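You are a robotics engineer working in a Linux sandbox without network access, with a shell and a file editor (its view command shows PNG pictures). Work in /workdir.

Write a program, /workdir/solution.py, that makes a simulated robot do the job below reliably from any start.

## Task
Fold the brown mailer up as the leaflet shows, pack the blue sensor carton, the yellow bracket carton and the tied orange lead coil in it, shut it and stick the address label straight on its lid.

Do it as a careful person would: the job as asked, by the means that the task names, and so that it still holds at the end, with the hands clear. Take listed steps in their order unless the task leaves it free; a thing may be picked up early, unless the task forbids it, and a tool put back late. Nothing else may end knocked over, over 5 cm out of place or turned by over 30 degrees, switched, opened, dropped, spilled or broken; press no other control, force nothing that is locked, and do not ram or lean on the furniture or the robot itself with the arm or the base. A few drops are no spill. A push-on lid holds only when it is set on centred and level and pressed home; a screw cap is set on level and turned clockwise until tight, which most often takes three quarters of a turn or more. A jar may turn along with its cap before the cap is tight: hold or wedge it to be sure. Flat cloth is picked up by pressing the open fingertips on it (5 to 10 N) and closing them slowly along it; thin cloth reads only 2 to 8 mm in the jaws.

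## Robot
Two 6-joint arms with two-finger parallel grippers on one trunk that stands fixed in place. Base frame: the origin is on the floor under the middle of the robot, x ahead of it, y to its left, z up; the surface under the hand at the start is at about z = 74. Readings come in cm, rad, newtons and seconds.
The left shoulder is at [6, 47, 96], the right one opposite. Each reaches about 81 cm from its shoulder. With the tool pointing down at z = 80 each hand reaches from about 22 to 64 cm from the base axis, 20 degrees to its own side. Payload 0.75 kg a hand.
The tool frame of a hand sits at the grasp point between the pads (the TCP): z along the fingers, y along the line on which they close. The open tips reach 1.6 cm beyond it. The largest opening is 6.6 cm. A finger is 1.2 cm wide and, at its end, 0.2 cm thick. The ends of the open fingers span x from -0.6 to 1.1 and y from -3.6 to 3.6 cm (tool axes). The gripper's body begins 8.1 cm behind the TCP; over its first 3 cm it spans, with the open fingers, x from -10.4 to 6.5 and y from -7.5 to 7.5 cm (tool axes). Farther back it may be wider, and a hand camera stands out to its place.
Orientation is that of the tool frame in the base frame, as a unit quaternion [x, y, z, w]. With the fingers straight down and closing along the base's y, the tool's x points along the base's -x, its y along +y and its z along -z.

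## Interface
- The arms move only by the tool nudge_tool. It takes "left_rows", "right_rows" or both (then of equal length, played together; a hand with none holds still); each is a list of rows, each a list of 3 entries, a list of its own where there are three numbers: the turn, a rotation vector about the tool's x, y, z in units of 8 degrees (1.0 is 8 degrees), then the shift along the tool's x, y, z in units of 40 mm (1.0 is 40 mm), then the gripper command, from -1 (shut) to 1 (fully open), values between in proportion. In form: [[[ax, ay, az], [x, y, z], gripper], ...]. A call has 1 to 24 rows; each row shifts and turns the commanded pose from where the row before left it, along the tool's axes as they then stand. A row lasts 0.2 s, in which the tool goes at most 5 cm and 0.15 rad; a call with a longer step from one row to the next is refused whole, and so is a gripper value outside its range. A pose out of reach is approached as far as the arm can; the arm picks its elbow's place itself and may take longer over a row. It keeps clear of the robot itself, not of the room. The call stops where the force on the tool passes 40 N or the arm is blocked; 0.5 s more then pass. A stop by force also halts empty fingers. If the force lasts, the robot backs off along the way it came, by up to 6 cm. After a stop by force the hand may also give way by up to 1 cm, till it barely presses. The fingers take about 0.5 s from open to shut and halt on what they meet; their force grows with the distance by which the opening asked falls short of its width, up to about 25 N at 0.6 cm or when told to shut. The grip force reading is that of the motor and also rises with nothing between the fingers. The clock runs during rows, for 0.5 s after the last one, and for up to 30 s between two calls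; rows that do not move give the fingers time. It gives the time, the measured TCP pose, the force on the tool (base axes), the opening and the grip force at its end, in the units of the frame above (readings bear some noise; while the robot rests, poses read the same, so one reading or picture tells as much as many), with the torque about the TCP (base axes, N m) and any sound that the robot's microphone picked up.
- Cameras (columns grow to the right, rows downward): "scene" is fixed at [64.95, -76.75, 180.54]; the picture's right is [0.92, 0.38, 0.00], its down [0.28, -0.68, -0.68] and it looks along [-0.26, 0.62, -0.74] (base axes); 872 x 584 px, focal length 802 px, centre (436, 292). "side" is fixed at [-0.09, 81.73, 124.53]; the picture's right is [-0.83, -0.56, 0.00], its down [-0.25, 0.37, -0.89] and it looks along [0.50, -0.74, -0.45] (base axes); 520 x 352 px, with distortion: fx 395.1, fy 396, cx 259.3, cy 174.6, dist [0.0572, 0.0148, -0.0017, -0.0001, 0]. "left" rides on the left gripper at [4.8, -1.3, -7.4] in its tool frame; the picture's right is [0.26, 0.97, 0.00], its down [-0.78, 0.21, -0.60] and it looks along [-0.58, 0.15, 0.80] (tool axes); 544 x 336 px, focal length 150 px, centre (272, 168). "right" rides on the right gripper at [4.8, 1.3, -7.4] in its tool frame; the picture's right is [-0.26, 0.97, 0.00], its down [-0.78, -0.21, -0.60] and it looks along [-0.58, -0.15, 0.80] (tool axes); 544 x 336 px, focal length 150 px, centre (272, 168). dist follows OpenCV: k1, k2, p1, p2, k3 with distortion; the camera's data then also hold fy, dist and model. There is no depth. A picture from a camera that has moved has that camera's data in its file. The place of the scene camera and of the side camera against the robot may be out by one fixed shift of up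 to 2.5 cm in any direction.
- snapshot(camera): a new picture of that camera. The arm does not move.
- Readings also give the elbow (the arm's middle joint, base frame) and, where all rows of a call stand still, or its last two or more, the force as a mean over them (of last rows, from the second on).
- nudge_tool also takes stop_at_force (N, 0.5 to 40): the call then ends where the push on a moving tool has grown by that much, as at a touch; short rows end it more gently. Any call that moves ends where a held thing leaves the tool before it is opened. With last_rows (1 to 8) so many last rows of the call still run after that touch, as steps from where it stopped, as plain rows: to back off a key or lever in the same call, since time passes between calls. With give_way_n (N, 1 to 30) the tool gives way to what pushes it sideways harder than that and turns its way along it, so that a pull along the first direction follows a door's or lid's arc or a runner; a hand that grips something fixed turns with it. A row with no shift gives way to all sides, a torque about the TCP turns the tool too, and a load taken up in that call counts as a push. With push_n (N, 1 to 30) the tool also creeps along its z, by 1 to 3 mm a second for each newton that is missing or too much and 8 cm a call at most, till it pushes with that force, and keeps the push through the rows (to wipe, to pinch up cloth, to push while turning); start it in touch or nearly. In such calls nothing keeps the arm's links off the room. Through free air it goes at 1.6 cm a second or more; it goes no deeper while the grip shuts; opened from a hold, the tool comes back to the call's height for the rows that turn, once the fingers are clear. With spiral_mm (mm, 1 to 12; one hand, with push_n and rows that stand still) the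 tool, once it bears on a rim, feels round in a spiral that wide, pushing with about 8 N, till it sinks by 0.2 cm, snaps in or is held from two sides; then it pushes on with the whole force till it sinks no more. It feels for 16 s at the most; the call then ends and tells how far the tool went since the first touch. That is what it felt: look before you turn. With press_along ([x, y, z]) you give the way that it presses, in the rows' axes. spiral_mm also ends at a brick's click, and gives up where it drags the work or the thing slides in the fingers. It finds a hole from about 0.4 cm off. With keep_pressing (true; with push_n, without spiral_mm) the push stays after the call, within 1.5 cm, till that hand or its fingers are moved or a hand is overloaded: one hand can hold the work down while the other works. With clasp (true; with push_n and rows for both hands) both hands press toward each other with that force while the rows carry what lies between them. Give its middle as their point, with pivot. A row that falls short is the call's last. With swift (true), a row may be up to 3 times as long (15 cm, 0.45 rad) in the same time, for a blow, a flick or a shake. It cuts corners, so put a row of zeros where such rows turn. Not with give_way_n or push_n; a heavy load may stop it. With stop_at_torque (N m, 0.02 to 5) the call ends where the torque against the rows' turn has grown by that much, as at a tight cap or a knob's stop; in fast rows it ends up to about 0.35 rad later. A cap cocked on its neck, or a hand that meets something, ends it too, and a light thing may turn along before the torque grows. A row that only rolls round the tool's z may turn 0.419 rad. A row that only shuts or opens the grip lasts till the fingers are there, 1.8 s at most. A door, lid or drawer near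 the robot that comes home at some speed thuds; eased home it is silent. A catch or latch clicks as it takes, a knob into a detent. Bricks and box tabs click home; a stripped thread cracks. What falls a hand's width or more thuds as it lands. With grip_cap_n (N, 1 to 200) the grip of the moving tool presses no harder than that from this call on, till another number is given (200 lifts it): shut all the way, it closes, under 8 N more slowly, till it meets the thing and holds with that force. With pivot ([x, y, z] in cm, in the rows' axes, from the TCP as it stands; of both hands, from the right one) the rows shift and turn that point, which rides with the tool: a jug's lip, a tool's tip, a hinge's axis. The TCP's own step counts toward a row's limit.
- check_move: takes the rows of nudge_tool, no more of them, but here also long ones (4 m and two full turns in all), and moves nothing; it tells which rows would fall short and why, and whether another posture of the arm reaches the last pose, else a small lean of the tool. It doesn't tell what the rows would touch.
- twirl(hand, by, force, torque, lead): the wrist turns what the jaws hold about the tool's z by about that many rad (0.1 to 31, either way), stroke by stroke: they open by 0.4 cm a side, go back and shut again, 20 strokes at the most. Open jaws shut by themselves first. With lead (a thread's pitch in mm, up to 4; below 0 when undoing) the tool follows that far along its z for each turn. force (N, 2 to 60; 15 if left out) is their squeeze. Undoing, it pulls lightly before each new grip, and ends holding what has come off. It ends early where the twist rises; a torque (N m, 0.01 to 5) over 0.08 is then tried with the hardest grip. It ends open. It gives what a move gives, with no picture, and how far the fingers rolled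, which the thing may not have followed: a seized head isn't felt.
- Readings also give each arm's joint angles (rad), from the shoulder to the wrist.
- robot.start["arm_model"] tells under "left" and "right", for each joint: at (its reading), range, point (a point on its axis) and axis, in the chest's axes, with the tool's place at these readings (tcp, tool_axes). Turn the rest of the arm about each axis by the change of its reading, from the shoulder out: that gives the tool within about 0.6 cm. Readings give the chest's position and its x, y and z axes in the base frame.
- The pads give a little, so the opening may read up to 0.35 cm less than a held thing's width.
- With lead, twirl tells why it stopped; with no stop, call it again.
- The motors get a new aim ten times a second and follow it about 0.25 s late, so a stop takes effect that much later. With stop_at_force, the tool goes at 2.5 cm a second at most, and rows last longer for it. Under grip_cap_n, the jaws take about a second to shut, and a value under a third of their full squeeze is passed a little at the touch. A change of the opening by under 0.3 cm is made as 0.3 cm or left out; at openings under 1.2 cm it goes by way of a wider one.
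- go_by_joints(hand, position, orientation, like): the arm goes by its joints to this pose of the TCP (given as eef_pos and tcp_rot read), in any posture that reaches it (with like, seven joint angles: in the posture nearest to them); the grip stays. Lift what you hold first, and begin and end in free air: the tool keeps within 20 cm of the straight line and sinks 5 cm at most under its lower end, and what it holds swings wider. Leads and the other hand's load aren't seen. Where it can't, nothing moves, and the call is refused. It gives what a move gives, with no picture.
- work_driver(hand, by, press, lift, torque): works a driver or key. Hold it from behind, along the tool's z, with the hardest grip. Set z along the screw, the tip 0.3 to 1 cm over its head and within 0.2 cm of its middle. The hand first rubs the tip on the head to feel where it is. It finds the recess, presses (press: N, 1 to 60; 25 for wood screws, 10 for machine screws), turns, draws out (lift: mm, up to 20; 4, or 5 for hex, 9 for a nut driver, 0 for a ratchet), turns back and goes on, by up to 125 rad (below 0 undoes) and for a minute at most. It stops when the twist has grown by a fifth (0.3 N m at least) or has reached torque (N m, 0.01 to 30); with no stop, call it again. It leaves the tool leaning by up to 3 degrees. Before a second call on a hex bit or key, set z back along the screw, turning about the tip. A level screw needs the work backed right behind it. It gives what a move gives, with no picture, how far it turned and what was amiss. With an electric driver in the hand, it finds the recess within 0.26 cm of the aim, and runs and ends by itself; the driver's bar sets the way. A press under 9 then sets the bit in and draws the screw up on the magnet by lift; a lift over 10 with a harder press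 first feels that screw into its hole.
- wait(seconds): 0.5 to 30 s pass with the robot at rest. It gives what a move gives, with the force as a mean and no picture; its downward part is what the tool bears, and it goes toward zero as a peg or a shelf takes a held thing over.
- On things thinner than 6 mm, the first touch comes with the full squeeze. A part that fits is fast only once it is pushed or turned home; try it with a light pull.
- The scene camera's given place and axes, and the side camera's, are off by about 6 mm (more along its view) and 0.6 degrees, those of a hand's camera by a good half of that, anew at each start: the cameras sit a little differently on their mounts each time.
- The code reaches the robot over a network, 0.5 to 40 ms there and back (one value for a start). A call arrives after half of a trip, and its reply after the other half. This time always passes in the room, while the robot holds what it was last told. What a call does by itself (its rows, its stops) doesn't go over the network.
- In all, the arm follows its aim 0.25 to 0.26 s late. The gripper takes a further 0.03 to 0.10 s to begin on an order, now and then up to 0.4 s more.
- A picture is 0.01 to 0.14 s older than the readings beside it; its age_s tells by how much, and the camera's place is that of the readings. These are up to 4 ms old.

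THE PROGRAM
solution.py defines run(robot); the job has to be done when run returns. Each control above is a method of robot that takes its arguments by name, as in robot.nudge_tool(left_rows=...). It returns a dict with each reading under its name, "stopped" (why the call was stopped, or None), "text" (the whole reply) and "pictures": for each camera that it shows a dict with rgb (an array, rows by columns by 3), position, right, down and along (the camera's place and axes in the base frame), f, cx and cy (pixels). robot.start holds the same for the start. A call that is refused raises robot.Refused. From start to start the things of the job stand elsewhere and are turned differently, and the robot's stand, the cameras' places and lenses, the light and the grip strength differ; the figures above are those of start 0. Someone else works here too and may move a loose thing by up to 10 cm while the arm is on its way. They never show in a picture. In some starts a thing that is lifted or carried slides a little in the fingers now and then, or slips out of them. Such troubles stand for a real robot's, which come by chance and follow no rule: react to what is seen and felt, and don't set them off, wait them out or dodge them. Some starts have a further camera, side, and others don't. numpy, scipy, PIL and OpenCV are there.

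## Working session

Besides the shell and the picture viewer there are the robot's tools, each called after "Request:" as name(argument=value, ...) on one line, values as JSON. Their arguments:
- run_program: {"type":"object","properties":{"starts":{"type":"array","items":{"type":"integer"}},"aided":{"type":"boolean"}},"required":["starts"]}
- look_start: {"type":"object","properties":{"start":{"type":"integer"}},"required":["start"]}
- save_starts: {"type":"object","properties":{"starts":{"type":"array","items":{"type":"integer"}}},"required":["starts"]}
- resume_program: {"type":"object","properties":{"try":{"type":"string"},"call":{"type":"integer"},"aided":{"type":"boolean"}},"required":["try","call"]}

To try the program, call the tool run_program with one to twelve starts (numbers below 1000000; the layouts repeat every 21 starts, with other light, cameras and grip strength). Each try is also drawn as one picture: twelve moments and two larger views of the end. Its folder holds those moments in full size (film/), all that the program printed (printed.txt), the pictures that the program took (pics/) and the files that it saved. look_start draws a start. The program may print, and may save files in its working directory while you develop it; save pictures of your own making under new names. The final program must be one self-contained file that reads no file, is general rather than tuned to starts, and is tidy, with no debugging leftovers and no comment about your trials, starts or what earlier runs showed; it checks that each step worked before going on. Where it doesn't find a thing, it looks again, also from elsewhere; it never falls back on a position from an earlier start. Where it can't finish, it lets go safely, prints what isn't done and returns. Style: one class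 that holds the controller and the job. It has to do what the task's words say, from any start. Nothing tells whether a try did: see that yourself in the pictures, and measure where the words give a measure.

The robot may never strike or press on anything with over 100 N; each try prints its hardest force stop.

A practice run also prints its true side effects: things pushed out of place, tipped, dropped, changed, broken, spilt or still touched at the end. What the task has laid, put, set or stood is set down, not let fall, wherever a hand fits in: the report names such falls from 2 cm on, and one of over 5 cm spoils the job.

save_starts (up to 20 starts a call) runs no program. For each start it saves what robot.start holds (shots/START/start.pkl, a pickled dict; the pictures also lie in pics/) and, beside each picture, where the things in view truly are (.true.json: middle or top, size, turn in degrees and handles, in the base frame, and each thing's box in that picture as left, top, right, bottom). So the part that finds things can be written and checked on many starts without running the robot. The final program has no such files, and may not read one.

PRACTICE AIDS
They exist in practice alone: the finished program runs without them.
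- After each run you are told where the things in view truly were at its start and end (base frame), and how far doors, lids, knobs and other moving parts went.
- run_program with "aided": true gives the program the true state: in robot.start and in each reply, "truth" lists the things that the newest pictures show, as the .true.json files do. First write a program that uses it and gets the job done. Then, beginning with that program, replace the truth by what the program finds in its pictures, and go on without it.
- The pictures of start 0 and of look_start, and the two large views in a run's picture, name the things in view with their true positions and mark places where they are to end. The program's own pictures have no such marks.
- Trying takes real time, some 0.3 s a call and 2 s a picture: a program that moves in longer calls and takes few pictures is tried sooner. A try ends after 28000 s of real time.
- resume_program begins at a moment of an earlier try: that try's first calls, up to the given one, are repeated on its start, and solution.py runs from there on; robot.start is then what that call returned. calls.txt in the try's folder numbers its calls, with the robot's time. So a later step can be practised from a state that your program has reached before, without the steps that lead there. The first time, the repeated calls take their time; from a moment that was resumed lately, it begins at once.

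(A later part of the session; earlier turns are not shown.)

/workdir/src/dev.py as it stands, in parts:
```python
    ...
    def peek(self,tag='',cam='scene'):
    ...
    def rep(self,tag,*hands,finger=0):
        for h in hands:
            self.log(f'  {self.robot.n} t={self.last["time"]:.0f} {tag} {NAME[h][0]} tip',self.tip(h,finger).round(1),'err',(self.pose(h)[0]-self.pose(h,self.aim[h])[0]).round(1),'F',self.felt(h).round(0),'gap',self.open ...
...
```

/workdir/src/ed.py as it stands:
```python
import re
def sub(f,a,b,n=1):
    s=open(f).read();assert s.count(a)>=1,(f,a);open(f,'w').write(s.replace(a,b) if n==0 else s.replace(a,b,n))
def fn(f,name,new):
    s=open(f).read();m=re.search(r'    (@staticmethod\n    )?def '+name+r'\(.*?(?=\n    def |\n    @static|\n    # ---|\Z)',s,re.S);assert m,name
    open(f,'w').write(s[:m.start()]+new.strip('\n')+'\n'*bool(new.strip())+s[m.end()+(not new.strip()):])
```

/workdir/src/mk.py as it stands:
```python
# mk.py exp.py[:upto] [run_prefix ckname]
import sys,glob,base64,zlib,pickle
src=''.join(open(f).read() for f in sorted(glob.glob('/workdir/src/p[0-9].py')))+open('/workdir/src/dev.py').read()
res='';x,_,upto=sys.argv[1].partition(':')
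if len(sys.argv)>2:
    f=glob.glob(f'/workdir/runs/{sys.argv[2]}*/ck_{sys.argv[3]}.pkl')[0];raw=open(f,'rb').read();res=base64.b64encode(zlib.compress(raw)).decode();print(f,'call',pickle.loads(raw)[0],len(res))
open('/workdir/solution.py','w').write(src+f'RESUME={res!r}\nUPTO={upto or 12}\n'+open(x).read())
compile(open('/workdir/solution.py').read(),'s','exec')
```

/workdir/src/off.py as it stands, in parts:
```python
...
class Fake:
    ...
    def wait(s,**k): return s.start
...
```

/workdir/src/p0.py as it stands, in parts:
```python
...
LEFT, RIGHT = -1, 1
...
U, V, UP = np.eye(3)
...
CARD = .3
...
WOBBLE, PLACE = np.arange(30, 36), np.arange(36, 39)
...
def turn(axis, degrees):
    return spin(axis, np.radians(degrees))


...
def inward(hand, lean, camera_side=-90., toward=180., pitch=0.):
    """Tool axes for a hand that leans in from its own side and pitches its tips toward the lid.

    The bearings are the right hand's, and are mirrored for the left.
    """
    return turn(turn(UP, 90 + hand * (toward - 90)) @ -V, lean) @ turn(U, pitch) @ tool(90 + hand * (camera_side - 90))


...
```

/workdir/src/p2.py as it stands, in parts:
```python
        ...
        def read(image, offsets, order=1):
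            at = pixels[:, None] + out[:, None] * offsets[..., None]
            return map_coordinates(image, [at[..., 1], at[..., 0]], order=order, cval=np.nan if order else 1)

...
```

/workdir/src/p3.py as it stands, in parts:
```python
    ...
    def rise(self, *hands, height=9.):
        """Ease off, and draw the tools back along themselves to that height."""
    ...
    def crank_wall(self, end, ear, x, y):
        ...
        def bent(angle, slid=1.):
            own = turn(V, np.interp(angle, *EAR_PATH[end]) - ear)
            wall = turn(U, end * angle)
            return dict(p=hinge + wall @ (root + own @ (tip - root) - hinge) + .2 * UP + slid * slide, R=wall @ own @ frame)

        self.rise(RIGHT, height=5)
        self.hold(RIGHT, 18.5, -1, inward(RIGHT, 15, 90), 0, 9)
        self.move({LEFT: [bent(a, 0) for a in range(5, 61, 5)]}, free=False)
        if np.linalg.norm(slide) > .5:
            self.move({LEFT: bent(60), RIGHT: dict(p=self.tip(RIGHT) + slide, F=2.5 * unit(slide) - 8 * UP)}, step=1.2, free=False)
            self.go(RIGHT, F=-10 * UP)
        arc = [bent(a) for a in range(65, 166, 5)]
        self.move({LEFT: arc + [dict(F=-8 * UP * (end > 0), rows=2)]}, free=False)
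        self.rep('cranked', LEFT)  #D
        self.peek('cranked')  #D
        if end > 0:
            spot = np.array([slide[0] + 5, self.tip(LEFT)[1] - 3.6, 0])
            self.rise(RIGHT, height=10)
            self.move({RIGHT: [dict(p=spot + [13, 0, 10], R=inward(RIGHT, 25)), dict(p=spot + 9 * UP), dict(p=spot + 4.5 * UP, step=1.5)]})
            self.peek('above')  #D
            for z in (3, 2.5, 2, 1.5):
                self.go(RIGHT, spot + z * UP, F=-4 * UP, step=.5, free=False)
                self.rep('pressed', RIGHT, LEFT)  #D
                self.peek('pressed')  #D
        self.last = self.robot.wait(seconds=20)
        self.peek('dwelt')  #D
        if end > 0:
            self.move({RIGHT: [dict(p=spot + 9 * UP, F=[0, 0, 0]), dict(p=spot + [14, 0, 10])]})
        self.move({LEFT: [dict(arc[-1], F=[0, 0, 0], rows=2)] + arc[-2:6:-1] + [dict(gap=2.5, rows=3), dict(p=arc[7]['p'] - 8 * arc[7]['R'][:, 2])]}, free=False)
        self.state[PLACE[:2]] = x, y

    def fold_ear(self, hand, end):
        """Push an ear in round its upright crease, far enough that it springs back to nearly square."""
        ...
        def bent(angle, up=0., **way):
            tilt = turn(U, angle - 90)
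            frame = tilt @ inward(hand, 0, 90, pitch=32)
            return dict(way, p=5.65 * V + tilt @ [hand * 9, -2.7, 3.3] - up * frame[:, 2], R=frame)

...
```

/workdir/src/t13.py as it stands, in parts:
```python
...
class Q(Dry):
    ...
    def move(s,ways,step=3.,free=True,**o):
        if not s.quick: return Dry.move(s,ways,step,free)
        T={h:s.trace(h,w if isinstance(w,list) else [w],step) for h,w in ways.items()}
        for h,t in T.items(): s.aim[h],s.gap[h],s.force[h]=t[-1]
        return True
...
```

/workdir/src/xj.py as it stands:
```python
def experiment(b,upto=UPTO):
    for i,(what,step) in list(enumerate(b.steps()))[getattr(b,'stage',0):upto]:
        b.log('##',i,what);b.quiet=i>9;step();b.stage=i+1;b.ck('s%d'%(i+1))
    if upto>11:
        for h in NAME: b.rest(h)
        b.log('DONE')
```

View /workdir/start0/pics/000_scene.png

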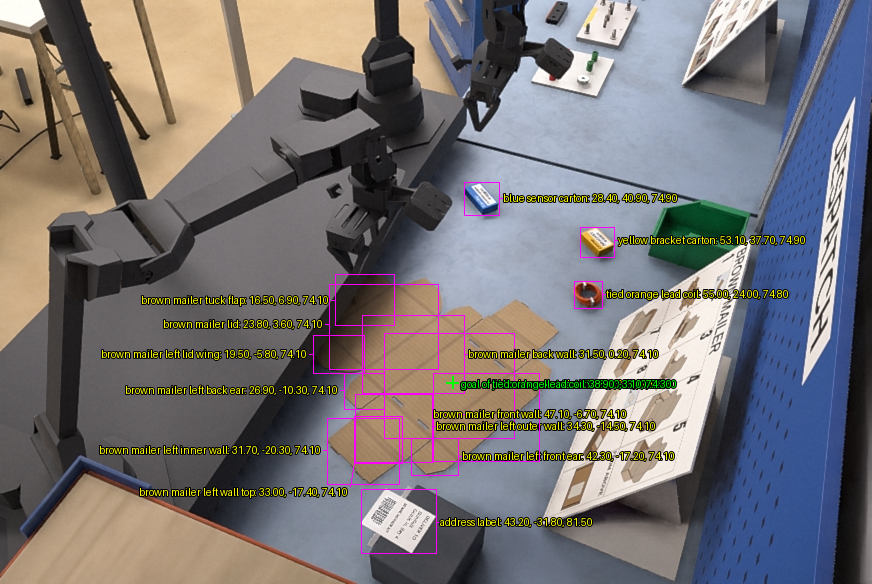

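```bash
cd /workdir; cat L S sheet.py; ls runs | tail -20; ./L 200 072_start19 "## 3" | head -120
```

```text
#!/bin/bash
# L [width] [run] [from-pattern]
d=$(ls -d /workdir/runs/$2* | tail -1); echo $d; sed -n "/${3:-.}/,\$p" $d/log.txt | grep -v -E "glide|lever|  land | land " | sed -E 's/; the commanded.*//; s/ +/ /g; s/File "solution.py", line ([0-9]+), in /\1:/g' | cut -c1-${1:-170}
#!/bin/bash
# summary of runs with prefix
for d in /workdir/runs/$1*; do echo "== $(basename $d) $(grep '^## ' $d/log.txt | tail -1) | $(grep -E '^end|^DONE' $d/log.txt | tr '\n' ' ') BAD=$(grep -c BAD $d/log.txt) stops=$(grep -c '!!!' $d/log.txt)"; grep -E '^EXC' $d/log.txt | sed -E 's/File "solution.py", line ([0-9]+), in /\1:/g' | cut -c1-260; done
import sys,glob,cv2,numpy as np
# sheet.py run cam cols scale [crop x0,y0,x1,y1 | -] [from to]
import os
if os.path.exists('/workdir/v/s.png'): os.remove('/workdir/v/s.png')
run,cam,cols,sc=sys.argv[1],sys.argv[2],int(sys.argv[3]),float(sys.argv[4])
d=sorted(glob.glob(f'/workdir/runs/*'))[-1] if run=='last' else glob.glob(f'/workdir/runs/{run}*')[0]
fs=[f for f in sorted(glob.glob(d+'/pics/*.png')) if any(f.endswith('_'+c+'.png') for c in cam.split(','))]
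num=lambda f:int(f.split('/')[-1].split('_')[0])
fs.sort(key=num)
if len(sys.argv)>6:
    if sys.argv[6][0]=='-': fs=fs[int(sys.argv[6]):int(sys.argv[7]) if len(sys.argv)>7 else None]
    elif ',' in sys.argv[6]: fs=[f for f in fs if num(f) in map(int,sys.argv[6].split(','))]
    else: fs=[f for f in fs if int(sys.argv[6])<=num(f)<=(int(sys.argv[7]) if len(sys.argv)>7 else 1e9)]
else: fs=[f for f in fs if num(f)>0]
ims=[]
for f in fs:
    im=cv2.imread(f)
    if len(sys.argv)>5 and sys.argv[5]!='-':
        x0,y0,x1,y1=map(int,sys.argv[5].split(','));im=im[y0:y1,x0:x1]
    im=cv2.resize(im,None,fx=sc,fy=sc,interpolation=cv2.INTER_AREA if sc<1 else cv2.INTER_CUBIC)
    if ims and im.shape!=ims[0].shape: im=cv2.resize(im,ims[0].shape[1::-1],interpolation=cv2.INTER_AREA)
    im=(255*(im/255.)**0.8).astype('u1')
    cv2.putText(im,f.split('/')[-1][:-4],(3,13),0,.45,(0,255,255),1);ims.append(im)
while len(ims)%cols: ims.append(ims[0]*0)
cv2.imwrite('/workdir/v/s.png',np.vstack([np.hstack(ims[i:i+cols]) for i in range(0,len(ims),cols)]))
print(d,len(fs))
060_start20
061_start20
062_start20
063_start20
064_start20
065_start20
066_start20
067_start20
068_start20
069_start20
070_start0
070_start15
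070_start19
070_start7
071_start19
072_start0
072_start15
072_start19
072_start7
073_start0
/workdir/runs/072_start19
## 3 raise the back wall
 look pic33 l ok 178 0.25 [ 35.7 9.3 -89.7] err [ 0.1 0. -0.7] 
 143 t=209 seated l tip [-13.7 8.3 -0. ] err [ 0.1 0. -0. ] F [-14. -3. 11.] gap 3.59 4.2
 147 t=220 pinch l tip [-9.1 8. 2.8] err [ 0.4 0.1 -0. ] F [4. 6. 0.] gap 0.17 32.5
 #148 pic34 pinched TRUE [35.6, 9.1] -90.0 bearL=77
 157 t=240 cranked l tip [-6.8 9.6 3.6] err [-0.2 0.9 0.6] F [2. 4. 9.] gap 0.25 32.8
 #158 pic35 cranked TRUE [39.9, 6.6] -90.0 tilt 1 back=143 bearL=-73 bearR=-15 outerR=-4
 #160 pic36 dwelt TRUE [39.8, 6.7] -90.0 tilt 1 back=143 bearL=-74 bearR=-16 outerR=-4 innerR=2
 look pic38 l ok 168 0.38 [ 39.8 6.9 -90. ] err [-0. 0.2 -0. ] back=84 bearL=-32(-28) bearR=-4(-5)
 look pic38 r ok 217 0.50 [ 39.8 6.9 -89.9] err [0. 0.2 0.1] back=84 bearL=-32(-28) bearR=-6(-5)
 #168 pic39 TRUE [39.8, 6.7] -90.0 tilt 1 bearL=-28 bearR=-5 outerR=-2
== ck s4 168 t=281
## 4 raise the front wall
 look pic40 l ok 173 0.25 [ 39.8 7. -89.8] err [-0.1 0.1 0.2] back=84(83) bearL=-32 bearR=-6(-5)
 183 t=302 seated l tip [-13.8 -7.9 -0. ] err [0.1 0. 0. ] F [-13. 0. 9.] gap 3.63 3.8
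 188 t=314 pinch l tip [-8.6 -7.7 2.9] err [0.5 0.2 0.1] F [7. 3. 0.] gap 0.19 33.1
 #189 pic41 pinched TRUE [39.7, 6.8] -89.0 back=83 fearL=86 bearR=-5
 199 t=332 cranked l tip [-10.1 -3.1 2.5] err [ 0.1 -0.1 -0. ] F [-4. -5. 8.] gap 0.51 33.3
 #200 pic42 cranked TRUE [41.6, 5.9] -92.0 tilt 2 fearL=-40 bearL=-28 outerL=2 fearR=-27 bearR=-5 outerR=-6 ridgeR=2 innerR=3
 #202 pic43 dwelt TRUE [41.6, 5.9] -92.0 tilt 2 fearL=-41 bearL=-28 outerL=2 fearR=-32 bearR=-5 outerR=-8 ridgeR=2 innerR=3
 look pic45 l ok 307 0.50 [ 41.1 6.3 -91. ] err [-0.1 0.3 -0. ] front=90 back=84 bearL=-33 fearR=-14(-16) bearR=-6(-5)
 look pic45 r ok 246 0.50 [ 41.2 6.3 -90.8] err [-0. 0.3 0.2] front=90 back=84 bearL=-32 fearR=-15(-16) bearR=-6(-5)
 #209 pic46 TRUE [41.2, 6.0] -91.0 tilt 1 fearR=-16 bearR=-5
== ck s5 209 t=372
## 5 fold the left ears in
 218 t=394 ear l tip [-5.7 3.2 1.9] err [-0.2 -0.3 -0.4] F [-1. -3. 2.] gap 0.0 23.6
 #219 pic47 ear TRUE [41.1, 6.1] -91.0 tilt 1 back=78 bearL=143 fearR=-16 bearR=-5 outerR=-3
 #221 pic48 after TRUE [41.1, 6.1] -91.0 tilt 1 bearL=82 fearR=-16 bearR=-5 outerR=-3
 225 t=410 ear l tip [-5.8 -3.3 1.7] err [-0.3 -0. -0.4] F [-1. 1. 2.] gap 0.0 24.2
 #226 pic49 ear TRUE [41.1, 6.0] -91.0 tilt 1 front=81 fearL=151 bearL=82 fearR=-16 bearR=-5 outerR=-3
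 #228 pic50 after TRUE [41.1, 6.0] -91.0 tilt 1 fearL=87 bearL=82 fearR=-16 bearR=-5 outerR=-3
 look pic52 l ok 264 0.50 [ 41.1 6.2 -90.8] err [0. 0.2 0.2] front=81 back=79 fearL=88(87) bearL=84(82) fearR=-15(-16) bearR=-6(-5)
 look pic52 r ok 217 0.50 [ 41.2 6.2 -90.7] err [0.1 0.2 0.3] front=80 back=79 fearL=87(87) bearL=84(82) fearR=-16(-16) bearR=-6(-5)
== ck s6 232 t=417
## 6 fold the right ears in
 240 t=439 ear r tip [5.2 3.6 2.2] err [-0.3 -0. -0.2] F [ 3. -3. 2.] gap 0.0 25.5
 #241 pic53 ear TRUE [41.1, 5.9] -91.0 tilt 1 back=75 fearL=87 bearL=82 bearR=150 outerR=-3
 #243 pic54 after TRUE [41.1, 5.9] -91.0 tilt 1 fearL=87 bearL=82 bearR=87 outerR=-3
 247 t=454 ear r tip [ 5.5 -3.2 2.4] err [0. 0.4 0. ] F [ 3. -2. 3.] gap 0.0 25.8
 #248 pic55 ear TRUE [41.1, 5.9] -91.0 tilt 1 front=80 fearL=87 bearL=82 fearR=152 bearR=87 outerR=-4
 #250 pic56 after TRUE [41.1, 5.9] -91.0 tilt 1 fearL=87 bearL=82 fearR=88 bearR=87 outerR=-4
 look pic58 l ok 241 0.50 [ 41.2 6.1 -91.4] err [ 0.1 0.2 -0.4] front=79 back=76 fearL=89(87) bearL=84 fearR=75(88) bearR=73(87) outerR=-0(-3)
 look pic58 r ok 253 0.50 [ 41.3 6.3 -91.2] err [ 0.2 0.4 -0.2] front=79 back=77 fearL=91(87) bearL=84 fearR=76(88) bearR=73(87) outerR=-0(-3)
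== ck s7 254 t=461
## 7 lock the left wall
 257 t=469 front pinch r tip [ 5.1 -6.1 3.1] err [ 0.1 0. -0.2] F [-1. 0. 12.] gap 0.21 33.1
 look pic59 l ok 217 0.25 [ 41.4 6. -90.1] err [ 0.3 0.3 -0.1] front=88(89) back=77(74) fearL=92(87) bearL=84 fearR=77(88) bearR=76(87)
 264 t=486 pulled l tip [-8.6 2.6 3.3] err [ 0.4 -0. 0.3] F [ 0. 0. 10.] gap 0.19 33.4
 #265 pic60 TRUE [41.0, 5.7] -90.0 front=89 back=92 fearL=87 bearL=90 fearR=88 bearR=87
 look pic61 l ok 218 0.25 [ 41.2 6. -89.8] err [0.2 0.3 0.2] front=88(89) back=87(85) fearL=92 bearL=85 fearR=76(88) bearR=77(87)
 #273 pic62 under TRUE [41.0, 5.6] -90.0 tilt 7 front=85 back=84 fearL=87 fearR=88 bearR=87 ridgeR=2
 #277 pic63 rolled TRUE [41.2, 5.3] -91.0 front=89 back=83 fearL=90 bearL=90 outerL=90 ridgeL=81 innerL=79 fearR=88 bearR=87
 278 t=512 squeezed l tip [-8.3 0.4 1.7] err [ 0.4 -0.3 -0.2] F [-2. -2. 0.] gap 0.89 14.0
 #279 pic64 TRUE [41.1, 5.4] -91.0 front=89 back=83 fearL=90 bearL=90 outerL=90 ridgeL=68 innerL=112 fearR=88 bearR=87
!!! stopped in row 7 (left hand): the arm was blocked
 280 t=514 drawn l tip [-9. 0.5 1.8] err [0. 0. 0.] F [ 1. 1. -0.] gap 1.52 0.8
 #281 pic65 TRUE [41.2, 5.8] -89.0 front=89 fearL=90 bearL=90 outerL=90 ridgeL=70 innerL=110 fearR=88 bearR=87
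!!! stopped in row 5 (left hand): the arm was blocked
 284 t=519 drawn l tip [-9.2 0.7 2.5] err [0. 0. 0.] F [ 1. -0. 1.] gap 1.46 0.8
 #285 pic66 TRUE [41.3, 6.1] -88.0 tilt 2 front=89 fearL=90 bearL=90 outerL=90 ridgeL=70 innerL=110 fearR=88 bearR=86 outerR=2
 287 t=526 ridge l tip [-7.9 0.9 6.6] err [0.3 0.2 0.6] F [ 1. 0. 20.] gap 0.0 23.1
 #288 pic67 TRUE [41.3, 5.7] -89.0 front=88 fearL=87 bearL=94 outerL=54 ridgeL=45 innerL=73 fearR=88 bearR=86
 look pic69 l ok 346 0.50 [ 41.2 6.6 -90.1] err [-0.1 0.9 -1.1] front=92 back=85 fearL=86(87) bearL=81(82) outerL=56(51) ridgeL=35(42) innerL=72(65) fearR=75(88) bearR=76
 look pic69 r ok 311 0.50 [ 41.3 6.3 -89.4] err [ 0. 0.6 -0.4] front=92 back=85 fearL=85(87) bearL=81(82) outerL=55(51) ridgeL=58(42) innerL=47(65) fearR=75(88) bearR=76
 298 t=543 front pinch r tip [ 5.3 -5.6 2.7] err [ 0.2 -0. -0.2] F [-2. 2. 11.] gap 0.17 32.9
 look pic70 l ok 235 0.50 [ 41.5 6. -89.7] err [0.1 0.6 0.3] front=90(89) back=85(83) fearL=84(87) bearL=80 outerL=55 ridgeL=57(42) innerL=46(65) fearR=75(88) bearR=77(86)
 305 t=559 pulled l tip [-8.2 4.4 6. ] err [0.7 1.7 2.9] F [-4. -1. 31.] gap 0.0 25.6
 #306 pic71 TRUE [42.6, 4.3] -95.0 front=89 fearL=87 bearL=95 outerL=62 ridgeL=76 innerL=39 fearR=88 bearR=86
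 look pic72 l ok 276 0.50 [ 42.1 5. -92.1] err [-0.1 0.5 -0.1] front=90(90) back=86(85) fearL=84(87) bearL=80 outerL=55 ridgeL=57(42) innerL=46(64) fearR=75(88) bearR=77(86)
!!! stopped in row 9 (left hand): the force on the tool passed its limit at 40 N (the readings are from after the stop)
 #314 pic73 rolled TRUE [43.2, 3.7] -95.0 front=90 fearL=90 bearL=129 outerL=90 ridgeL=23 innerL=93 wingL=-3 fearR=88 bearR=86
 315 t=580 squeezed l tip [-6.3 1.7 5.3] err [2.2 0.9 3.3] F [ 2. -2. 23.] gap 3.36 33.1
 #316 pic74 TRUE [43.2, 3.7] -95.0 front=89 fearL=115 bearL=121 outerL=91 innerL=118 fearR=88 bearR=86
 318 t=584 squeezed l tip [-8.5 0.1 2.2] err [ 0.1 -0.6 -0.6] F [ 3. 2. -9.] gap 0.84 29.3
 #319 pic75 TRUE [42.4, 4.6] -91.0 tilt 1 front=89 fearL=90 bearL=90 outerL=90 ridgeL=57 innerL=122 fearR=88 bearR=86
!!! stopped in row 6 (left hand): the arm was blocked
 320 t=586 drawn l tip [-9.4 -0.1 2.4] err [0. 0. 0.] F [-0. -0. -1.] gap 1.56 0.6
 #321 pic76 TRUE [42.1, 5.3] -89.0 front=89 fearL=90 bearL=90 outerL=90 ridgeL=58 innerL=120 fearR=88 bearR=86
!!! stopped in row 5 (left hand): the arm was blocked
 324 t=595 drawn l tip [-9.5 0.6 2.1] err [0. 0. 0.] F [ 0. -1. 0.] gap 1.54 0.4
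 #325 pic77 TRUE [42.1, 5.3] -89.0 front=89 fearL=90 bearL=90 outerL=90 ridgeL=60 innerL=119 fearR=88 bearR=86
 327 t=601 ridge l tip [-7.6 0.9 6.5] err [0.7 0.1 0.4] F [ 4. 3. 18.] gap 0.0 24.8
 #328 pic78 TRUE [42.1, 5.1] -90.0 front=89 fearL=87 bearL=98 outerL=62 ridgeL=30 innerL=88 fearR=88 bearR=86
 look pic80 l ok 342 0.50 [ 42. 6.2 -90. ] err [-0.1 1.1 0. ] front=92 back=86 fearL=84(87) bearL=80(82) outerL=58(52) ridgeL=28(25) innerL=69(71) fearR=75(88) bearR=77
 look pic80 r ok 296 0.50 [ 42.1 5.8 -89.4] err [-0. 0.7 0.6] front=92 back=85 fearL=84(87) bearL=79(82) outerL=58(52) ridgeL=25(25) innerL=67(71) fearR=75(88) bearR=77
 338 t=619 front pinch r tip [ 5.1 -5.5 3.1] err [ 0. 0. -0.1] F [-3. 2. 12.] gap 0.17 32.9
 look pic81 l ok 251 0.75 [ 42.1 5.7 -91.7] err [-0.3 0.6 -0.7] front=90(89) back=85(83) fearL=83(87) bearL=79 outerL=58 ridgeL=28(25) innerL=64(71) fearR=75(88) bearR=77(86)
 345 t=635 pulled l tip [-9.3 3.9 4.3] err [-0.3 1.3 1.2] F [-1. 4. 18.] gap 2.41 27.1
 #346 pic82 TRUE [42.8, 4.3] -95.0 front=89 fearL=87 bearL=72 outerL=19 ridgeL=135 innerL=-14 fearR=88 bearR=86
 look pic83 l ok 212 0.50 [ 42.5 7.5 -93.6] err [-0.1 3. -0.6] front=90(90) back=89(84) fearL=84 bearL=79 outerL=58(33) ridgeL=28(77) innerL=65(21) fearR=75(88) bearR=77(86)
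!!! stopped in row 11 (left hand): the force on the tool passed its limit at 40 N (the readings are from after the stop)
 #354 pic84 rolled TRUE [43.5, 3.7] -95.0 front=90 fearL=102 bearL=102 outerL=29 ridgeL=104 innerL=20 fearR=88 bearR=86
!!! stopped in row 4 (left hand): the force on the tool passed its limit at 40 N (the readings are from after the stop)
 356 t=656 squeezed l tip [-8.4 1.7 4.4] err [-0. 0. 0.] F [ 2. 1. -2.] gap 2.6 0.0
 #357 pic85 TRUE [43.3, 4.1] -93.0 front=89 fearL=100 bearL=98 outerL=19 ridgeL=105 innerL=38 fearR=88 bearR=86
 359 t=661 squeezed l tip [-8.7 0.9 3.6] err [-0. 0.2 0.8] F [-1. 0. -2.] gap 0.3 0.0
 #360 pic86 TRUE [43.3, 4.1] -93.0 front=89 fearL=103 bearL=101 outerL=12 ridgeL=110 innerL=54 fearR=88 bearR=86
 look pic88 l ok 328 0.50 [ 43.1 4.5 -92.8] err [-0.2 0.4 0.2] front=89 back=80 fearL=84 bearL=79 outerL=27(26) ridgeL=28(77) innerL=76(23) fearR=75(88) bearR=77(86)
 look pic88 r ok 268 0.50 [ 43.2 4.5 -92.6] err [-0.1 0.4 0.4] front=88 back=80 fearL=84 bearL=79 outerL=27(26) ridgeL=29(77) innerL=74(23) fearR=76(88) bearR=76(86)
 370 t=679 front pinch r tip [ 5.1 -5.8 3. ] err [ 0.1 -0.1 -0.1] F [-4. 4. 13.] gap 0.17 32.7
 look pic89 l ok 240 0.50 [ 41.7 5.6 -89.9] err [-0.1 0.2 0.1] front=89(89) back=80(79) fearL=84(87) bearL=79 outerL=26 ridgeL=32(77) innerL=71(23) fearR=76(88) bearR=77(86)
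 377 t=696 pulled l tip [-8.4 2.9 3.6] err [0.5 0.3 0.6] F [4. 3. 8.] gap 0.19 32.7
 #378 pic90 TRUE [41.9, 5.3] -91.0 front=89 back=92 fearL=87 bearL=91 outerL=10 ridgeL=89 innerL=34 fearR=88 bearR=86
 look pic91 l ok 287 0.75 [ 41.8 5.8 -91.4] err [-0.1 0.5 -0.4] front=90(89) back=85(85) fearL=84 bearL=79 outerL=26 ridgeL=33(72) innerL=69(19) fearR=77(88) bearR=77(86)
 #385 pic92 rolled TRUE [42.4, 4.4] -94.0 front=91 fearL=146 bearL=101 outerL=7 ridgeL=120 innerL=54 fearR=88 bearR=86
 386 t=717 squeezed l tip [-8.4 1.3 2.6] err [0.3 0.6 0.7] F [-2. -1. 4.] gap 0.11 0.0
 #387 pic93 TRUE [42.2, 4.7] -93.0 front=90 fearL=124 bearL=104 outerL=15 ridgeL=113 innerL=54 fearR=88 bearR=86
 look pic95 l ok 329 0.50 [ 42.1 5.1 -92.4] err [-0.1 0.4 0.6] front=88 back=78 fearL=84 bearL=79 outerL=25(24) ridgeL=38(78) innerL=67(22) fearR=75(88) bearR=77(86)
 look pic95 r ok 262 0.38 [ 42.2 5.1 -92.4] err [-0. 0.4 0.6] front=88 back=78 fearL=84 bearL=79 outerL=25(24) ridgeL=39(78) innerL=66(22) fearR=76(88) bearR=77(86)
EXC 1616:experiment 1535:<lambda> 1464:lock_side raise RuntimeError(f'the {NAME[hand]} wall did not lock') RuntimeError: the left wall did not lock
end t=727 calls 394
```

```bash
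cd /workdir; ./L 200 073 "## 3" | head -40; python3 sheet.py 073 scene 3 1.0 300,180,680,500 | tail -1; for r in 070_start0 070_start15 070_start19 072_start0 072_start7 072_start15; do grep -h -E "cranked TRUE|dwelt TRUE" runs/$r/log.txt | cut -c1-150; done
```

```text
/workdir/runs/073_start0
## 3 raise the back wall
 look pic28 l ok 171 0.25 [ 32.2 9.1 -89.1] err [-0.2 -0.1 -0.1] 
 113 t=159 seated l tip [-14. 8. -0.] err [ 0.1 -0. -0. ] F [-14. -0. 9.] gap 3.67 3.7
 117 t=170 pinch l tip [-9.5 8.1 3.1] err [0.3 0.2 0.3] F [5. 3. 0.] gap 0.2 25.7
 #118 pic29 pinched TRUE [32.4, 9.2] -89.0 bearL=77
 127 t=190 cranked l tip [-6.9 13. 3.8] err [-0.2 0.3 0.1] F [4. 6. 5.] gap 0.27 25.2
 #128 pic30 cranked TRUE [39.8, 6.7] -90.0 tilt 1 back=141 bearL=-74 bearR=-9 outerR=-2
 #132 pic31 above TRUE [38.7, 7.3] -96.0 back=142 bearL=-71 bearR=-12
 133 t=201 pressed r tip [8.4 9. 2.3] err [ 0.2 -0.4 -0.6] F [ 3. -3. 3.] gap 0.0 19.6
 133 t=201 pressed l tip [-7. 12.9 3.7] err [-0.3 0.1 0. ] F [1. 4. 6.] gap 0.2 25.6
 #134 pic32 pressed TRUE [38.7, 7.3] -96.0 back=142 bearL=-70 bearR=-12
 135 t=202 pressed r tip [8.2 9.4 2.1] err [-0.1 -0. -0.4] F [ 2. -2. 1.] gap 0.0 19.8
 135 t=202 pressed l tip [-7. 12.9 3.7] err [-0.3 0.1 0. ] F [2. 2. 6.] gap 0.2 25.2
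 #136 pic33 pressed TRUE [38.7, 7.3] -96.0 back=142 bearL=-71 bearR=-12
 137 t=203 pressed r tip [8.2 9.4 2. ] err [-0.1 0. 0. ] F [-4. 3. 2.] gap 0.0 19.5
 137 t=203 pressed l tip [-7. 12.9 3.7] err [-0.3 0.1 0. ] F [2. 3. 5.] gap 0.2 24.8
 #138 pic34 pressed TRUE [38.7, 7.3] -96.0 back=142 bearL=-71 bearR=-12
 139 t=204 pressed r tip [8.1 9.5 1.9] err [-0.1 0.1 0.4] F [ 3. -3. 9.] gap 0.0 19.6
 139 t=204 pressed l tip [-7. 12.9 3.7] err [-0.3 0.1 0. ] F [3. 3. 5.] gap 0.2 25.2
 #140 pic35 pressed TRUE [38.7, 7.3] -96.0 back=142 bearL=-71 bearR=-12
 #142 pic36 dwelt TRUE [38.6, 7.3] -96.0 back=142 bearL=-71 bearR=-12
 look pic38 l ok 145 0.25 [ 37.6 9.1 -102.7] err [-0.1 -0.2 0.3] back=84 bearL=-26(-23)
 look pic38 r ok 194 0.25 [ 37.6 9. -102.7] err [-0.1 -0.3 0.3] back=84 bearL=-26(-23)
 #150 pic39 TRUE [37.7, 9.3] -103.0 bearL=-23
== ck s4 150 t=238
end t=238 calls 150
/workdir/runs/073_start0 9
 #128 pic30 cranked TRUE [39.9, 6.7] -90.0  back=141 bearL=-75 bearR=-9 outerR=-2
 #130 pic31 dwelt TRUE [39.8, 6.8] -90.0 tilt 1 back=141 bearL=-76 bearR=-11 outerR=-3
 #168 pic37 cranked TRUE [42.8, 6.5] -92.0 tilt 1 front=148 fearL=-39 fearR=-24 outerR=-2
 #170 pic38 dwelt TRUE [42.8, 6.5] -92.0 tilt 1 front=148 fearL=-41 fearR=-28 outerR=-5 innerR=2
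 #106 pic27 cranked TRUE [39.3, 6.9] -87.0 tilt 1 back=142 bearL=-76 bearR=-10 outerR=-3
 #108 pic28 dwelt TRUE [39.1, 7.0] -86.0 tilt 1 back=141 bearL=-77 bearR=-12 outerR=-3 innerR=2
 #146 pic34 cranked TRUE [41.4, 6.7] -91.0 tilt 1 fearL=-39 bearL=-33 fearR=-24 outerR=-5 ridgeR=2 innerR=2
 #148 pic35 dwelt TRUE [41.5, 6.7] -91.0 tilt 2 fearL=-40 bearL=-33 outerL=2 fearR=-31 outerR=-7 ridgeR=2 innerR=3
 #157 pic35 cranked TRUE [40.0, 6.4] -89.0 tilt 1 back=143 bearL=-76 bearR=-13 outerR=-4 innerR=2
 #159 pic36 dwelt TRUE [39.8, 6.5] -89.0 tilt 1 back=143 bearL=-77 bearR=-15 outerR=-4 innerR=2
 #198 pic42 cranked TRUE [41.7, 5.9] -91.0 tilt 1 fearL=-41 bearL=-31 fearR=-24 outerR=-5 ridgeR=2 innerR=2
 #200 pic43 dwelt TRUE [41.7, 5.9] -91.0 tilt 2 fearL=-42 bearL=-30 outerL=2 fearR=-31 outerR=-8 ridgeR=2 innerR=3
 #128 pic30 cranked TRUE [39.9, 6.6] -89.0 tilt 1 back=142 bearL=-73 bearR=-13 outerR=-2
 #130 pic31 dwelt TRUE [39.7, 6.7] -89.0 tilt 1 back=143 bearL=-73 bearR=-14 outerR=-2
 #169 pic37 cranked TRUE [41.9, 6.2] -93.0 tilt 1 fearL=-40 bearL=-32 fearR=-26 outerR=-2
 #171 pic38 dwelt TRUE [41.9, 6.2] -93.0 tilt 1 fearL=-40 bearL=-32 fearR=-28 outerR=-4 innerR=2
 #132 pic31 cranked TRUE [39.5, 6.3] -91.0 tilt 1 back=143 bearL=-74 bearR=-15 outerR=-4 innerR=2
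 #134 pic32 dwelt TRUE [39.5, 6.4] -91.0 tilt 1 back=144 bearL=-73 bearR=-17 outerR=-4 innerR=2
 #172 pic38 cranked TRUE [41.5, 5.9] -95.0 tilt 1 fearL=-40 bearL=-29 fearR=-27 bearR=-6 outerR=-5 innerR=2
 #174 pic39 dwelt TRUE [41.5, 5.9] -95.0 tilt 1 fearL=-41 bearL=-29 fearR=-31 bearR=-6 outerR=-6 ridgeR=2 innerR=3
 #119 pic29 cranked TRUE [39.2, 6.7] -90.0 tilt 1 back=142 bearL=-73 bearR=-13 outerR=-3
 #121 pic30 dwelt TRUE [39.1, 6.7] -90.0 tilt 1 back=143 bearL=-73 bearR=-14 outerR=-3
 #161 pic36 cranked TRUE [41.9, 6.8] -94.0 tilt 1 fearL=-40 bearL=-29 fearR=-28 outerR=-3
 #163 pic37 dwelt TRUE [41.9, 6.8] -94.0 tilt 1 fearL=-41 bearL=-29 fearR=-32 outerR=-4 innerR=2
```

View /workdir/v/s.png

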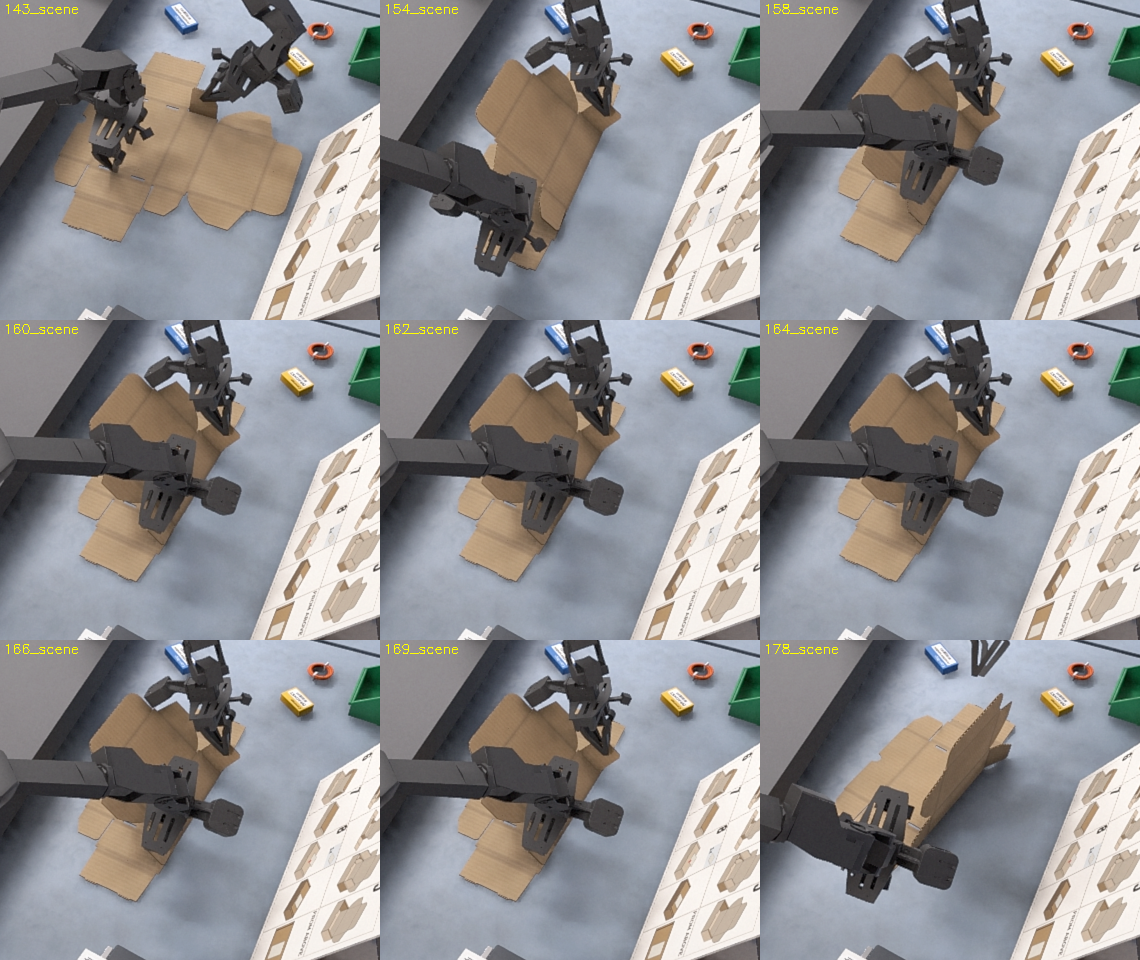

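```bash
cd /workdir/src; cp -r /workdir/src /tmp/src_073; python3 - <<'E'
from ed import *
s=open('p3.py').read()
a=s.index("        arc = [bent(a) for a in range(65, 166, 5)]");b=s.index("        self.state[PLACE[:2]] = x, y\n")
new='''        arc = [bent(a) for a in range(65, 166, 5)]
        self.move({LEFT: arc[:16] + [dict(rows=2)]}, free=False)
        self.rep('cranked', LEFT)  #D
        self.peek('cranked')  #D

        def on_wall(angle, up=0.):
            return hinge + slide + turn(U, end * angle) @ [2, end * 4.9, -CARD / 2] + up * UP

        self.rise(RIGHT, height=10)
        self.move({RIGHT: [dict(p=on_wall(138, 8) + 15 * U, R=inward(RIGHT, 25)), dict(p=on_wall(138, 6)), dict(p=on_wall(138, 1), step=1.5)]})
        self.peek('above')  #D
        for i, f in ((16, 8), (17, 14), (18, 20), (19, 26), (20, 30)):
            self.move({RIGHT: dict(p=on_wall(65 + 5 * i), F=-f * UP, rows=4), LEFT: dict(arc[i], rows=4)}, free=False)
            self.rep('pressed', RIGHT, LEFT)  #D
            self.peek('pressed')  #D
        self.last = self.robot.wait(seconds=20)
        self.peek('dwelt')  #D
        self.move({RIGHT: dict(p=on_wall(135), F=[0, 0, 0], rows=6), LEFT: arc[-2:13:-1]}, free=False)
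        self.move({RIGHT: [dict(p=on_wall(138, 7)), dict(p=on_wall(138, 8) + 16 * U)]})
        self.move({LEFT: arc[13:6:-1] + [dict(gap=2.5, rows=3), dict(p=arc[7]['p'] - 8 * arc[7]['R'][:, 2])]}, free=False)
'''
open('p3.py','w').write(s[:a]+new+s[b:])
E
python3 mk.py xj.py:4 072_start0 s3
```

```text
/workdir/runs/072_start0/ck_s3.pkl call 98 28584
```

Request:
resume_program(try="072_start0", call=98, aided=true)

```text
start 0: the program ran to its end; ended at 240 s after 54 calls; force stops 0; side effects: none; picture: runs/074_start0/film.png
truly, at the start (base frame, cm): brown mailer middle [39.3, -3.3, 74.1], turned 66.0 degrees; blue sensor carton middle [28.4, 40.9, 74.9], turned 141.0 degrees; brown mailer inside top [38.9, -3.1, 74.3], turned 66.0 degrees; yellow bracket carton middle [53.1, 37.7, 74.9], turned 143.0 degrees; tied orange lead coil middle [55.0, 24.0, 74.8], turned -75.0 degrees; address label middle [43.2, -31.8, 81.5], turned -99.0 degrees; brown mailer left back ear middle [26.9, -10.3, 74.1], turned to 0.0 degrees (shut 90.0, open 0.0); brown mailer back wall middle [31.5, 0.2, 74.1], turned to -0.0 degrees (shut 90.0, open 0.0); brown mailer left lid wing middle [19.5, -5.8, 74.1], turned to 0.0 degrees (shut 90.0, open 0.0); brown mailer left outer wall middle [34.3, -14.5, 74.1], turned to -0.0 degrees (shut 90.0, open 0.0); brown mailer left wall top middle [33.0, -17.4, 74.1], turned to 0.0 degrees (shut 90.0, open 0.0); brown mailer lid middle [23.8, 3.6, 74.1], turned to -0.0 degrees (shut 90.0, open 0.0); brown mailer left inner wall middle [31.7, -20.3, 74.1], turned to 0.0 degrees (shut 90.0, open 0.0); brown mailer left front ear middle [42.3, -17.2, 74.1], turned to -0.0 degrees (shut 90.0, open 0.0); brown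 mailer tuck flap middle [16.5, 6.9, 74.1], turned to -0.0 degrees (shut 90.0, open 0.0); brown mailer front wall middle [47.1, -6.7, 74.1], turned to 0.0 degrees (shut 90.0, open 0.0)
truly, at the end (base frame, cm): brown mailer middle [42.0, 5.9, 74.1], turned -84.0 degrees; blue sensor carton middle [28.4, 40.9, 74.9], turned 141.0 degrees; brown mailer inside top [42.4, 6.0, 74.3], turned -84.0 degrees; yellow bracket carton middle [53.1, 37.7, 74.9], turned 143.0 degrees; tied orange lead coil middle [55.2, 48.2, 74.8], turned 50.0 degrees; address label middle [43.2, -31.8, 81.5], turned -99.0 degrees; brown mailer left lid wing middle [44.6, 16.6, 85.4], turned to 0.2 degrees (shut 90.0, open 0.0); brown mailer right lid wing middle [46.8, -3.9, 85.4], turned to 0.2 degrees (shut 90.0, open 0.0); brown mailer left inner wall middle [40.0, 24.5, 74.2], turned to 0.1 degrees (shut 90.0, open 0.0); brown mailer right inner wall middle [44.1, -12.6, 74.2], turned to 0.1 degrees (shut 90.0, open 0.0); brown mailer left wall top middle [40.3, 21.3, 74.2], turned to -0.1 degrees (shut 90.0, open 0.0); brown mailer right wall top middle [43.7, -9.5, 74.2], turned to -0.1 degrees (shut 90.0, open 0.0); brown mailer left back ear middle [47.2, 17.7, 77.1], turned to -31.4 degrees (shut 90.0, open 0.0); brown mailer left outer wall middle [40.7, 18.1, 74.2], turned to 0.1 degrees (shut 90.0, open 0.0); brown mailer right outer wall middle [43.4, -6.2, 74.2], turned to 0.1 degrees (shut 90.0, open 0.0); brown mailer right front ear middle [34.9, -6.4, 74.2], turned to 0.3 degrees (shut 90.0, open 0.0)
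truly, parts that move: brown mailer left back ear turns from 90 (shut) to 0 (open) degrees: 0 at the start, -74.9 to 77.7 on the way, -31.4 at the end; brown mailer back wall turns from 90 (shut) to 0 (open) degrees: -0 at the start, -0 to 162.2 on the way, 137.6 at the end; brown mailer left lid wing turns from 90 (shut) to 0 (open) degrees: 0 at the start, 0 to 0.2 on the way, 0.2 at the end; brown mailer left outer wall turns from 90 (shut) to 0 (open) degrees: -0 at the start, -0 to 0.1 on the way, 0.1 at the end; brown mailer left wall top turns from 90 (shut) to 0 (open) degrees: 0 at the start, -0.1 to 0 on the way, -0.1 at the end; brown mailer lid turns from 90 (shut) to 0 (open) degrees: -0 at the start, -0 to -0 on the way, 0 at the end; brown mailer left inner wall turns from 90 (shut) to 0 (open) degrees: 0 at the start, 0 to 0.1 on the way, 0.1 at the end; brown mailer left front ear turns from 90 (shut) to 0 (open) degrees: -0 at the start, -0 to 0.2 on the way, 0.2 at the end
```

```bash
cd /workdir; ./L 200 074 "## 3" | head -40
```

```text
/workdir/runs/074_start0
## 3 raise the back wall
 look pic28 l ok 172 0.25 [ 32.2 9.1 -89.1] err [-0.2 -0.1 -0.1] 
 113 t=159 seated l tip [-13.9 7.8 0. ] err [ 0.2 -0. -0. ] F [-13. 1. 5.] gap 3.67 4.7
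 117 t=170 pinch l tip [-9.4 8. 2.9] err [0.3 0.1 0.1] F [ 6. 6. -0.] gap 0.2 24.3
 #118 pic29 pinched TRUE [32.4, 9.2] -89.0 bearL=77
 127 t=189 cranked l tip [-7.2 13.8 3.6] err [ 0.1 -0.2 -0. ] F [ 3. 4. -2.] gap 0.2 24.9
 #128 pic30 cranked TRUE [40.6, 6.5] -91.0 bearL=-56 bearR=-3
 #132 pic31 above TRUE [40.6, 6.6] -91.0 tilt 1 back=137 bearL=-57 bearR=-4
 133 t=200 pressed r tip [ 5.2 10.2 3.5] err [-0.1 -0.2 0.4] F [ 4. -2. 12.] gap 0.0 20.0
 133 t=200 pressed l tip [-7.4 13.9 3.6] err [-0.2 0. -0. ] F [ 1. 4. -1.] gap 0.2 25.6
 #134 pic32 pressed TRUE [40.8, 6.8] -91.0 back=142 bearL=-60 bearR=-10
 135 t=202 pressed r tip [ 5.2 10. 3. ] err [-0.1 -0.3 0.3] F [-1. 2. 14.] gap 0.0 19.5
 135 t=202 pressed l tip [-7.3 13.6 3.6] err [-0.2 0. -0. ] F [ 1. 2. -1.] gap 0.2 25.0
 #136 pic33 pressed TRUE [40.8, 6.8] -91.0 back=147 bearL=-63 bearR=-21
 137 t=203 pressed r tip [5.2 9.7 2.6] err [-0.1 -0.3 0.2] F [-3. 4. 22.] gap 0.0 19.6
 137 t=203 pressed l tip [-7.1 13.3 3.6] err [-0.2 0. -0. ] F [ 1. 2. -1.] gap 0.2 25.0
 #138 pic34 pressed TRUE [40.8, 6.8] -91.0 back=152 bearL=-67 bearR=-33
 139 t=205 pressed r tip [5.2 9.5 2.1] err [-0.1 -0.3 0.2] F [-4. 1. 24.] gap 0.0 19.9
 139 t=205 pressed l tip [-7. 13.1 3.5] err [-0.2 -0. -0. ] F [-0. 1. 1.] gap 0.2 25.3
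 #140 pic35 pressed TRUE [40.8, 6.8] -91.0 back=157 bearL=-71 bearR=-54
 141 t=206 pressed r tip [5.2 9.3 1.7] err [-0. -0.4 0.1] F [-3. 3. 29.] gap 0.0 20.2
 141 t=206 pressed l tip [-6.7 12.8 3.5] err [-0. -0. -0.] F [ 2. 2. -1.] gap 0.2 24.8
 #142 pic36 pressed TRUE [40.8, 6.7] -91.0 back=162 bearL=-75 bearR=-75
 #144 pic37 dwelt TRUE [40.8, 6.7] -91.0 back=162 bearL=-75 bearR=-78
 look pic39 l ok 194 0.25 [ 41.6 5.8 -83.8] err [-0.4 -0.1 0.2] back=100 bearL=-35(-31) bearR=-10
 look pic39 r ok 216 0.25 [ 41.7 5.8 -83.7] err [-0.3 -0.1 0.3] back=100 bearL=-35(-31) bearR=-10
 #152 pic40 TRUE [42.0, 5.9] -84.0 bearL=-31
== ck s4 152 t=240
end t=240 calls 152
```

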